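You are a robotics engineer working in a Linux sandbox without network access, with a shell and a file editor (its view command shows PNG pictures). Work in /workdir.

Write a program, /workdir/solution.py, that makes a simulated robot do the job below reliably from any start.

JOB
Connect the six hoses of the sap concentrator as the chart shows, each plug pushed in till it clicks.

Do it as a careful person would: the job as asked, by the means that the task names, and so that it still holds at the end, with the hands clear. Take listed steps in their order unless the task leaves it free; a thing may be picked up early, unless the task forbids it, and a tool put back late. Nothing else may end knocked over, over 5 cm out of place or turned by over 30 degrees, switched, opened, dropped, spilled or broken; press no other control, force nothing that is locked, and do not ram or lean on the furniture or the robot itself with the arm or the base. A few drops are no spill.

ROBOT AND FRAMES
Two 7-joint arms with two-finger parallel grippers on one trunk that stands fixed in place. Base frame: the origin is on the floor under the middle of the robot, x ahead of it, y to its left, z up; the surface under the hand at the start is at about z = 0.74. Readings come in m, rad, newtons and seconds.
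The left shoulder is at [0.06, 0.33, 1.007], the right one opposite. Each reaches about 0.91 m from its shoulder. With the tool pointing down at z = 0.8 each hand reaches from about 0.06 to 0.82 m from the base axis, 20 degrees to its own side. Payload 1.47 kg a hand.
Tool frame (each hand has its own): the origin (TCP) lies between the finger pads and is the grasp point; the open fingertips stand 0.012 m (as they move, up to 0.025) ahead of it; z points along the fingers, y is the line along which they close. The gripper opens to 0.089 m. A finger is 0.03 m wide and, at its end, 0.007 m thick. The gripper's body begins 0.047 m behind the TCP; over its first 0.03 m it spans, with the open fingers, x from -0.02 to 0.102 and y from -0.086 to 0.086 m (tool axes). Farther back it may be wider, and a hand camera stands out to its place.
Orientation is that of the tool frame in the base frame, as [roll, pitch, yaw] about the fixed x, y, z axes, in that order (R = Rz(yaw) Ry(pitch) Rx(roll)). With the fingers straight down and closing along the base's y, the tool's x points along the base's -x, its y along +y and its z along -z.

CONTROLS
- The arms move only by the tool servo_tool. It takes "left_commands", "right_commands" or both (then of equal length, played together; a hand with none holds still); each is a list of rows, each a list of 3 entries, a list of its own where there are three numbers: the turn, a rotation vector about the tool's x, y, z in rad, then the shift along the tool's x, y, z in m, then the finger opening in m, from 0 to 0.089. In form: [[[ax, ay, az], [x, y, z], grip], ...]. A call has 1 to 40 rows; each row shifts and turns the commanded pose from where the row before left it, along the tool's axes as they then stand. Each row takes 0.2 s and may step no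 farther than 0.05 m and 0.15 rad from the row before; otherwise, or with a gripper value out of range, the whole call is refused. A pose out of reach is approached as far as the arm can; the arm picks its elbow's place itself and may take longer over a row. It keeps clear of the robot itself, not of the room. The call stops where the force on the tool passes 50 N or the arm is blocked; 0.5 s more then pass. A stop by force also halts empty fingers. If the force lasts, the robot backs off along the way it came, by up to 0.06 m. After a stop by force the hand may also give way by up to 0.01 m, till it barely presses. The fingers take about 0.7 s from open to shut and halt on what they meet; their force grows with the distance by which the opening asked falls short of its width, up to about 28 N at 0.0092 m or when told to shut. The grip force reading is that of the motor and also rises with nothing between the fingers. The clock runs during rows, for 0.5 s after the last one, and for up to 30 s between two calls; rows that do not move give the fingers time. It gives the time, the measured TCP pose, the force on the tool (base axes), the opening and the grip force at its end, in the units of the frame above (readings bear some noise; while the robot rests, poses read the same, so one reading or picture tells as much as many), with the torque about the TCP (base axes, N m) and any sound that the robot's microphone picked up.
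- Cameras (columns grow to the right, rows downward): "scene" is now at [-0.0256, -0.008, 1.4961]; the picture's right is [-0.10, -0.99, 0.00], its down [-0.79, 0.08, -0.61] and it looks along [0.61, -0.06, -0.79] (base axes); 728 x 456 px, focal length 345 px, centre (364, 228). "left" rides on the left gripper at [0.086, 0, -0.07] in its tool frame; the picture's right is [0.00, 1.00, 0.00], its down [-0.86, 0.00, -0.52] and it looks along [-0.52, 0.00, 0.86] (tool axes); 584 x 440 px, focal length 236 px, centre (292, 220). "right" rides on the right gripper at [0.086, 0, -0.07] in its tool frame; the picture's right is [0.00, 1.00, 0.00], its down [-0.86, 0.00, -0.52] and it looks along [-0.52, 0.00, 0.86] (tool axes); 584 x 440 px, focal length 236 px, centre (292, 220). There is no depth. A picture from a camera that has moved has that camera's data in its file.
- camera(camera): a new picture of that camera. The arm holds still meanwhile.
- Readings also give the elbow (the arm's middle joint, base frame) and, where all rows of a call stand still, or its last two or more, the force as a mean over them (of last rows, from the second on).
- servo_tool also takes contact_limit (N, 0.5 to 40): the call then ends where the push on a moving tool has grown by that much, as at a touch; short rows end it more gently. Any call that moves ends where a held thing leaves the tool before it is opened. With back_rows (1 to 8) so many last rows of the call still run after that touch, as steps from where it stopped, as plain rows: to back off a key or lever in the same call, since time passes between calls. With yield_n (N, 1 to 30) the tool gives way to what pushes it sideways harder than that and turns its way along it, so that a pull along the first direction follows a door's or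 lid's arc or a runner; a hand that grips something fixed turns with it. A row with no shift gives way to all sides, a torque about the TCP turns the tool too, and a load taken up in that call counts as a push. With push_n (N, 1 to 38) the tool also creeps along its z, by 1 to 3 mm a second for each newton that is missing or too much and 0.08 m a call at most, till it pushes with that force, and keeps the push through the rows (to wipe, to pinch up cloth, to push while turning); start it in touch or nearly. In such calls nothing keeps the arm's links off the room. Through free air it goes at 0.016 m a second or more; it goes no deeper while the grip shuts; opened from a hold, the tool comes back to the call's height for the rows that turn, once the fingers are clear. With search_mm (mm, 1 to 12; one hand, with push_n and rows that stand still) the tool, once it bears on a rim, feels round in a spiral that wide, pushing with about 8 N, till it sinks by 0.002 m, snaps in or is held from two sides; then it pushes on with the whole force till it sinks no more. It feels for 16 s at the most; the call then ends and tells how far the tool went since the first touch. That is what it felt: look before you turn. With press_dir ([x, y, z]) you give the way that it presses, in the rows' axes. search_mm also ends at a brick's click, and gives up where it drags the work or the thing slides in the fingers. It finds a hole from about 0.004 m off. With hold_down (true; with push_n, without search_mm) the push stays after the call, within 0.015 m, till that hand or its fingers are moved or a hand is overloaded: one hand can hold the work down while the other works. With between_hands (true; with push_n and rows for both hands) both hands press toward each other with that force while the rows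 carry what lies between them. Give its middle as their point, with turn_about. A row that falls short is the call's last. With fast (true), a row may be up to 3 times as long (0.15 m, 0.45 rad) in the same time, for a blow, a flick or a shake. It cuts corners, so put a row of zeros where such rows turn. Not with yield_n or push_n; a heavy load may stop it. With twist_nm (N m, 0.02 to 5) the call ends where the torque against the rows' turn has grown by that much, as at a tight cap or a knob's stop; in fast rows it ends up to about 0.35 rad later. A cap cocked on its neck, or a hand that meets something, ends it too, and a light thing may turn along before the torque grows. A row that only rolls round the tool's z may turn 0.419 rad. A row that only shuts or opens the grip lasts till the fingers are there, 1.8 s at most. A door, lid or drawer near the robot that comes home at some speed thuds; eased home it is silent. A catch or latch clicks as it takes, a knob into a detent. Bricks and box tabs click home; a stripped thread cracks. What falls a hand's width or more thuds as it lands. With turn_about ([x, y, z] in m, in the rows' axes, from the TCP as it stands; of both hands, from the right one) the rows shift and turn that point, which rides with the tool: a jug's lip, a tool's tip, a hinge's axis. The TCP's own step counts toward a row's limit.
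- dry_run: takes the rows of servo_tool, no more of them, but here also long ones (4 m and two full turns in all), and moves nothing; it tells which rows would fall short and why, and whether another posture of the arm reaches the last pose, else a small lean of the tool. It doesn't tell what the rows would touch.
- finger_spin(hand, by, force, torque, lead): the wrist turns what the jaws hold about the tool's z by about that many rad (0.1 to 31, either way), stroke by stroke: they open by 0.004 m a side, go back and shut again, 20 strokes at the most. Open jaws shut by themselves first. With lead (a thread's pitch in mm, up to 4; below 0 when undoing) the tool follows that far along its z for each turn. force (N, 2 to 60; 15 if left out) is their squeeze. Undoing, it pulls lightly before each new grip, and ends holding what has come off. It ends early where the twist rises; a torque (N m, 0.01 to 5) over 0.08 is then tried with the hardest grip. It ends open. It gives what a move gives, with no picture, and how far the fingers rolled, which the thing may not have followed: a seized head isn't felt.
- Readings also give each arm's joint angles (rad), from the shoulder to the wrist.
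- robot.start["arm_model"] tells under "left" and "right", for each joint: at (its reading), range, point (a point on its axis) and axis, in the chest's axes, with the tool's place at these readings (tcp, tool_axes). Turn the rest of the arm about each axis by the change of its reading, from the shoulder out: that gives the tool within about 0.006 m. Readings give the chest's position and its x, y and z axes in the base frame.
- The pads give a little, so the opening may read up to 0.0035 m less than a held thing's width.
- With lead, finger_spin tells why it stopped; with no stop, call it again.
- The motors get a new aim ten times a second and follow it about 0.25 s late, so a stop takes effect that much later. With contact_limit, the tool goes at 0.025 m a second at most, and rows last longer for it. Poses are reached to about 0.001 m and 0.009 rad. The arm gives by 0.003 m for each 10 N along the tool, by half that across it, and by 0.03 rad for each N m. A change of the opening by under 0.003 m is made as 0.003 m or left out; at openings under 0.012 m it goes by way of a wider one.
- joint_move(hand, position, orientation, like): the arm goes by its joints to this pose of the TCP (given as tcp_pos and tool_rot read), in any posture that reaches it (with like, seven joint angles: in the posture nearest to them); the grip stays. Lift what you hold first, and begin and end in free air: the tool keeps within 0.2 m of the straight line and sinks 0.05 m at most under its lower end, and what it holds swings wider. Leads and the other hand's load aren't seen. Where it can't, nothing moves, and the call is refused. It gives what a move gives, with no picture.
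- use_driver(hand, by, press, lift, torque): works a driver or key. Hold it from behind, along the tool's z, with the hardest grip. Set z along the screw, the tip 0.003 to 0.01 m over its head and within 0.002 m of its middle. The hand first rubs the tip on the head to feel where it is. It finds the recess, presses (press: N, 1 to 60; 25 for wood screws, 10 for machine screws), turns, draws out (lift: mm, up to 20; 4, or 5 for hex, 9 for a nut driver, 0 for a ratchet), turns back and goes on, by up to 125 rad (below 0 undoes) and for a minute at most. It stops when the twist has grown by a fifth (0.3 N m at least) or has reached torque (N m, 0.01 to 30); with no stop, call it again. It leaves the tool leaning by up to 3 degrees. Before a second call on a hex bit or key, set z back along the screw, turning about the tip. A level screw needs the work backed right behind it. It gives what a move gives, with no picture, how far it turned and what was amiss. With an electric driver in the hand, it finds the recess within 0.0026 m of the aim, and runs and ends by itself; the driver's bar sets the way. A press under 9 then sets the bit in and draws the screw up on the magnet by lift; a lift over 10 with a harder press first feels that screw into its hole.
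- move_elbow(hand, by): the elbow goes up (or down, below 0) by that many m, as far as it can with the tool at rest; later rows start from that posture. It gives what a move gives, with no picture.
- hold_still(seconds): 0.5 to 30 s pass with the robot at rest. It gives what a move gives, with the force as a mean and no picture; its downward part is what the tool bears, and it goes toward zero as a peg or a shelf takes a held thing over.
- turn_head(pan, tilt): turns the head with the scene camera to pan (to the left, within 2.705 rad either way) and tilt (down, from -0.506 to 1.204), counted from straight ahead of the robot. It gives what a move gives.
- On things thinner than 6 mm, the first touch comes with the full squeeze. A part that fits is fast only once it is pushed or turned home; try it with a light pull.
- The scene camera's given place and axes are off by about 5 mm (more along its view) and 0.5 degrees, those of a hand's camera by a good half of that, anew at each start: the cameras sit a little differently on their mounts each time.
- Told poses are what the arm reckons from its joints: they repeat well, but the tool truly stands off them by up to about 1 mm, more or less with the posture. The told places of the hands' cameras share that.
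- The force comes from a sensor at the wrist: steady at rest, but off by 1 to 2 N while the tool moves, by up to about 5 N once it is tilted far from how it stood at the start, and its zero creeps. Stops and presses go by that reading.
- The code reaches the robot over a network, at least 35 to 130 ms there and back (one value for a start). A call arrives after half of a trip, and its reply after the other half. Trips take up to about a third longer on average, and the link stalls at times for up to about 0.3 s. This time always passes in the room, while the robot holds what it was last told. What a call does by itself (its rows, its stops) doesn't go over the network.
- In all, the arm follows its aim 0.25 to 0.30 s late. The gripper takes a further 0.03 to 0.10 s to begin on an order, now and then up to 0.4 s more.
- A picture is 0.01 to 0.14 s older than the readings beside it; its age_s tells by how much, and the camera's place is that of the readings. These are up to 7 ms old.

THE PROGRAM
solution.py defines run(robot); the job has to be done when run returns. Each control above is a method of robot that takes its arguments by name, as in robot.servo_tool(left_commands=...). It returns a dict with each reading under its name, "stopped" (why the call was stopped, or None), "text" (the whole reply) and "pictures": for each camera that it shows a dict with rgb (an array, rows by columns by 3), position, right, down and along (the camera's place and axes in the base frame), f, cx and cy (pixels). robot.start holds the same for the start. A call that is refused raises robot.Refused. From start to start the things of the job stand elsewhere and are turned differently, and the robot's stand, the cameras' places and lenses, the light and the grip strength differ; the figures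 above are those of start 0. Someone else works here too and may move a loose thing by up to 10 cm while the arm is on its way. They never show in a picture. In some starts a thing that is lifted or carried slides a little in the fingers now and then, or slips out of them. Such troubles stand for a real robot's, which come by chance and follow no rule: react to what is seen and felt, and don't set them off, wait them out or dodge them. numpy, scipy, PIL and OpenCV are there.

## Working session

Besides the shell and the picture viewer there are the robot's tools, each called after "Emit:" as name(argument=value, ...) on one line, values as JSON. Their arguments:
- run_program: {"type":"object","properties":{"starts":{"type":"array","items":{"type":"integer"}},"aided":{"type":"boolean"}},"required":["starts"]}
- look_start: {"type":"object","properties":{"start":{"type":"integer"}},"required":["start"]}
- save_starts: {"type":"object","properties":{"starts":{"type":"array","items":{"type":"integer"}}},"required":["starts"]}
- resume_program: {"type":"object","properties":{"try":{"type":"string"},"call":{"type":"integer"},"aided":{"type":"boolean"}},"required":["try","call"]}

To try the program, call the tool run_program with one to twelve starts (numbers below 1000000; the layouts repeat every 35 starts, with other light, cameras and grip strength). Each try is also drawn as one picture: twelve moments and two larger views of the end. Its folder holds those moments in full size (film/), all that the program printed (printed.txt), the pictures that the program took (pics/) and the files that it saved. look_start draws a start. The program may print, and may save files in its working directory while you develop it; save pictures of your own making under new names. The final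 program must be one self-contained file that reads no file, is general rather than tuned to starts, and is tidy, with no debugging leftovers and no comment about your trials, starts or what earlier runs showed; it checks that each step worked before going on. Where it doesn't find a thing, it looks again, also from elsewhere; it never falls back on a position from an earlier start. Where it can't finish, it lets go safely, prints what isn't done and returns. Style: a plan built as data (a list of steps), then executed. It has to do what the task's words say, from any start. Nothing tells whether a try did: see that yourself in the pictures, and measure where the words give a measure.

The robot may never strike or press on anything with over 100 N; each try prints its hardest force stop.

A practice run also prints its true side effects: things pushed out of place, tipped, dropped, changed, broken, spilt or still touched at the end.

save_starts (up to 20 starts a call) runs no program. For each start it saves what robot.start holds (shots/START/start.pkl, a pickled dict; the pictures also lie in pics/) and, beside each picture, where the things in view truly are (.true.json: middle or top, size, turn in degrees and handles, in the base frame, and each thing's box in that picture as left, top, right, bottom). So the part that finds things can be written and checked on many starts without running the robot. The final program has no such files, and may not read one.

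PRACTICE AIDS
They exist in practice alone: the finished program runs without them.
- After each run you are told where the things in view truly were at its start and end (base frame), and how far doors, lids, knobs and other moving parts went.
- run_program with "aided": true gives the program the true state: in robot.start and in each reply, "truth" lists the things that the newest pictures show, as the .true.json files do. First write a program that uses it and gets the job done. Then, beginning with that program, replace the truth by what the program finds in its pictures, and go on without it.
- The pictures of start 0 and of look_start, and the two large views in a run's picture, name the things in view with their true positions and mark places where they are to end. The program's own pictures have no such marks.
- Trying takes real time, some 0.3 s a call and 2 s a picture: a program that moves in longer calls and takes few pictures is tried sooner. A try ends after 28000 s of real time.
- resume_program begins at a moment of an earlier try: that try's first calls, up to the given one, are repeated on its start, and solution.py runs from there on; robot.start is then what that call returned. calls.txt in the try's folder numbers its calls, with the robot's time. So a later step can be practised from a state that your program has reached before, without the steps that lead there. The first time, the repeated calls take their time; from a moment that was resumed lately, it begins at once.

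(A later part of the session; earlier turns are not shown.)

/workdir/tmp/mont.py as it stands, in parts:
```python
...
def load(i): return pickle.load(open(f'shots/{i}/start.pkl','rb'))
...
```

View /workdir/tmp/m0.png

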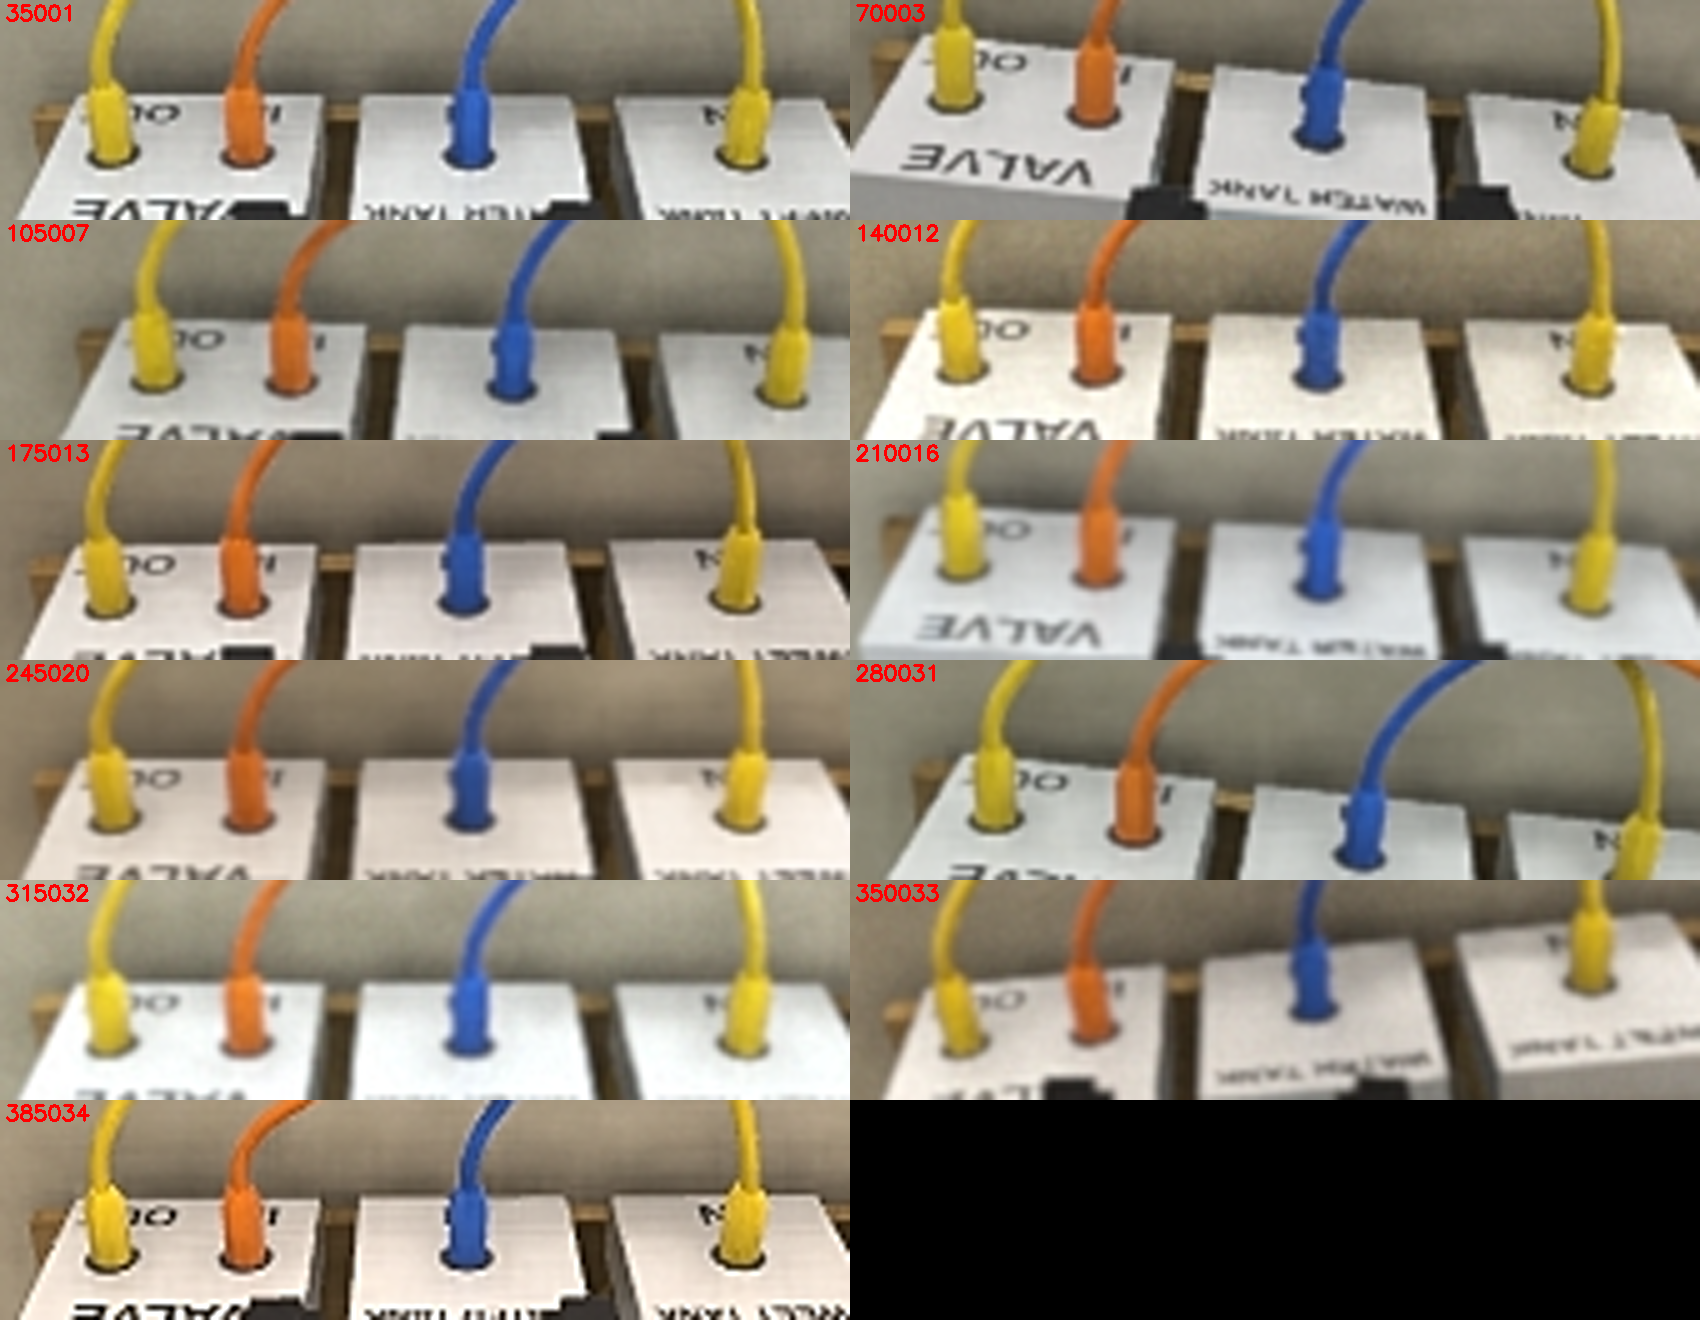

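```bash
cd /workdir && cat > tmp/fl.py <<'EOF'
import glob,json,cv2,numpy as np
n=0; zs=[]
for d in sorted(glob.glob('runs/02[89]_start*')+glob.glob('runs/030_start*')):
    n+=1
    for f in sorted(glob.glob(d+'/pics/*.json')):
        if 'scene' in f or f.endswith('true.json'): continue
        j=json.load(open(f)); z=j['position'][2]; k=int(f.split('/')[-1][:3])
        if k>0: zs.append(z)
        if k>0 and abs(z-1.05)<0.015: print('flush look',f,z)
print(n,'tries; camera heights', np.histogram(zs,bins=np.arange(0.85,1.22,0.025))[0])
ts=[]
for d in ('029_start96','030_start280031','030_start70003'):
    f=sorted(glob.glob(f'runs/{d}/pics/*_right.png'))[-1]
    ts.append(cv2.resize(cv2.imread(f)[180:260,190:470],None,fx=5,fy=5,interpolation=cv2.INTER_CUBIC))
cv2.imwrite('tmp/m0.png',np.vstack(ts))
EOF
python tmp/fl.py; grep -n "open(\|import \|truth\|pickle" solution.py; grep -n -i "start [0-9]\|trial\|debug" solution.py; python dev/lint.py
```

```text
35 tries; camera heights [  52  436  459  207    0    0    0    0    0    0    0   70 1084    0]
2:import itertools
3:from collections import namedtuple
4:from functools import partial
6:import cv2
7:import numpy as np
8:from scipy import ndimage, optimize
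9:from scipy.spatial.transform import Rotation
unused {'_', '__init__'}
undefined set()
self attr {'_replace'}
```

View /workdir/tmp/m0.png

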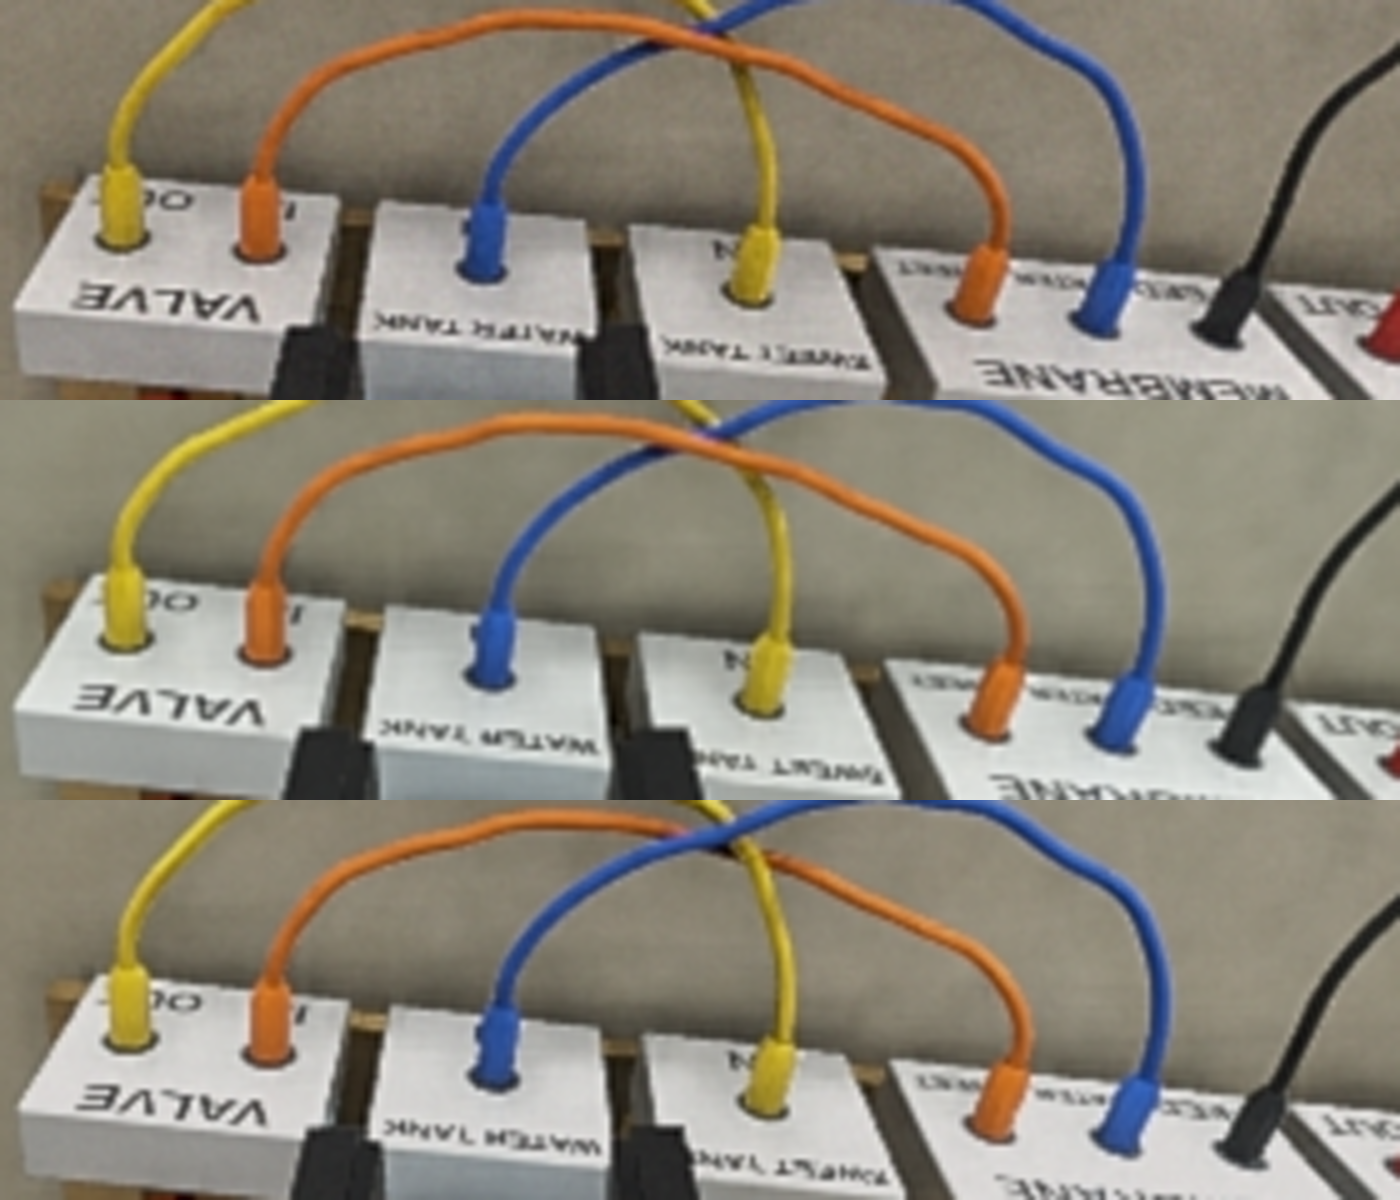

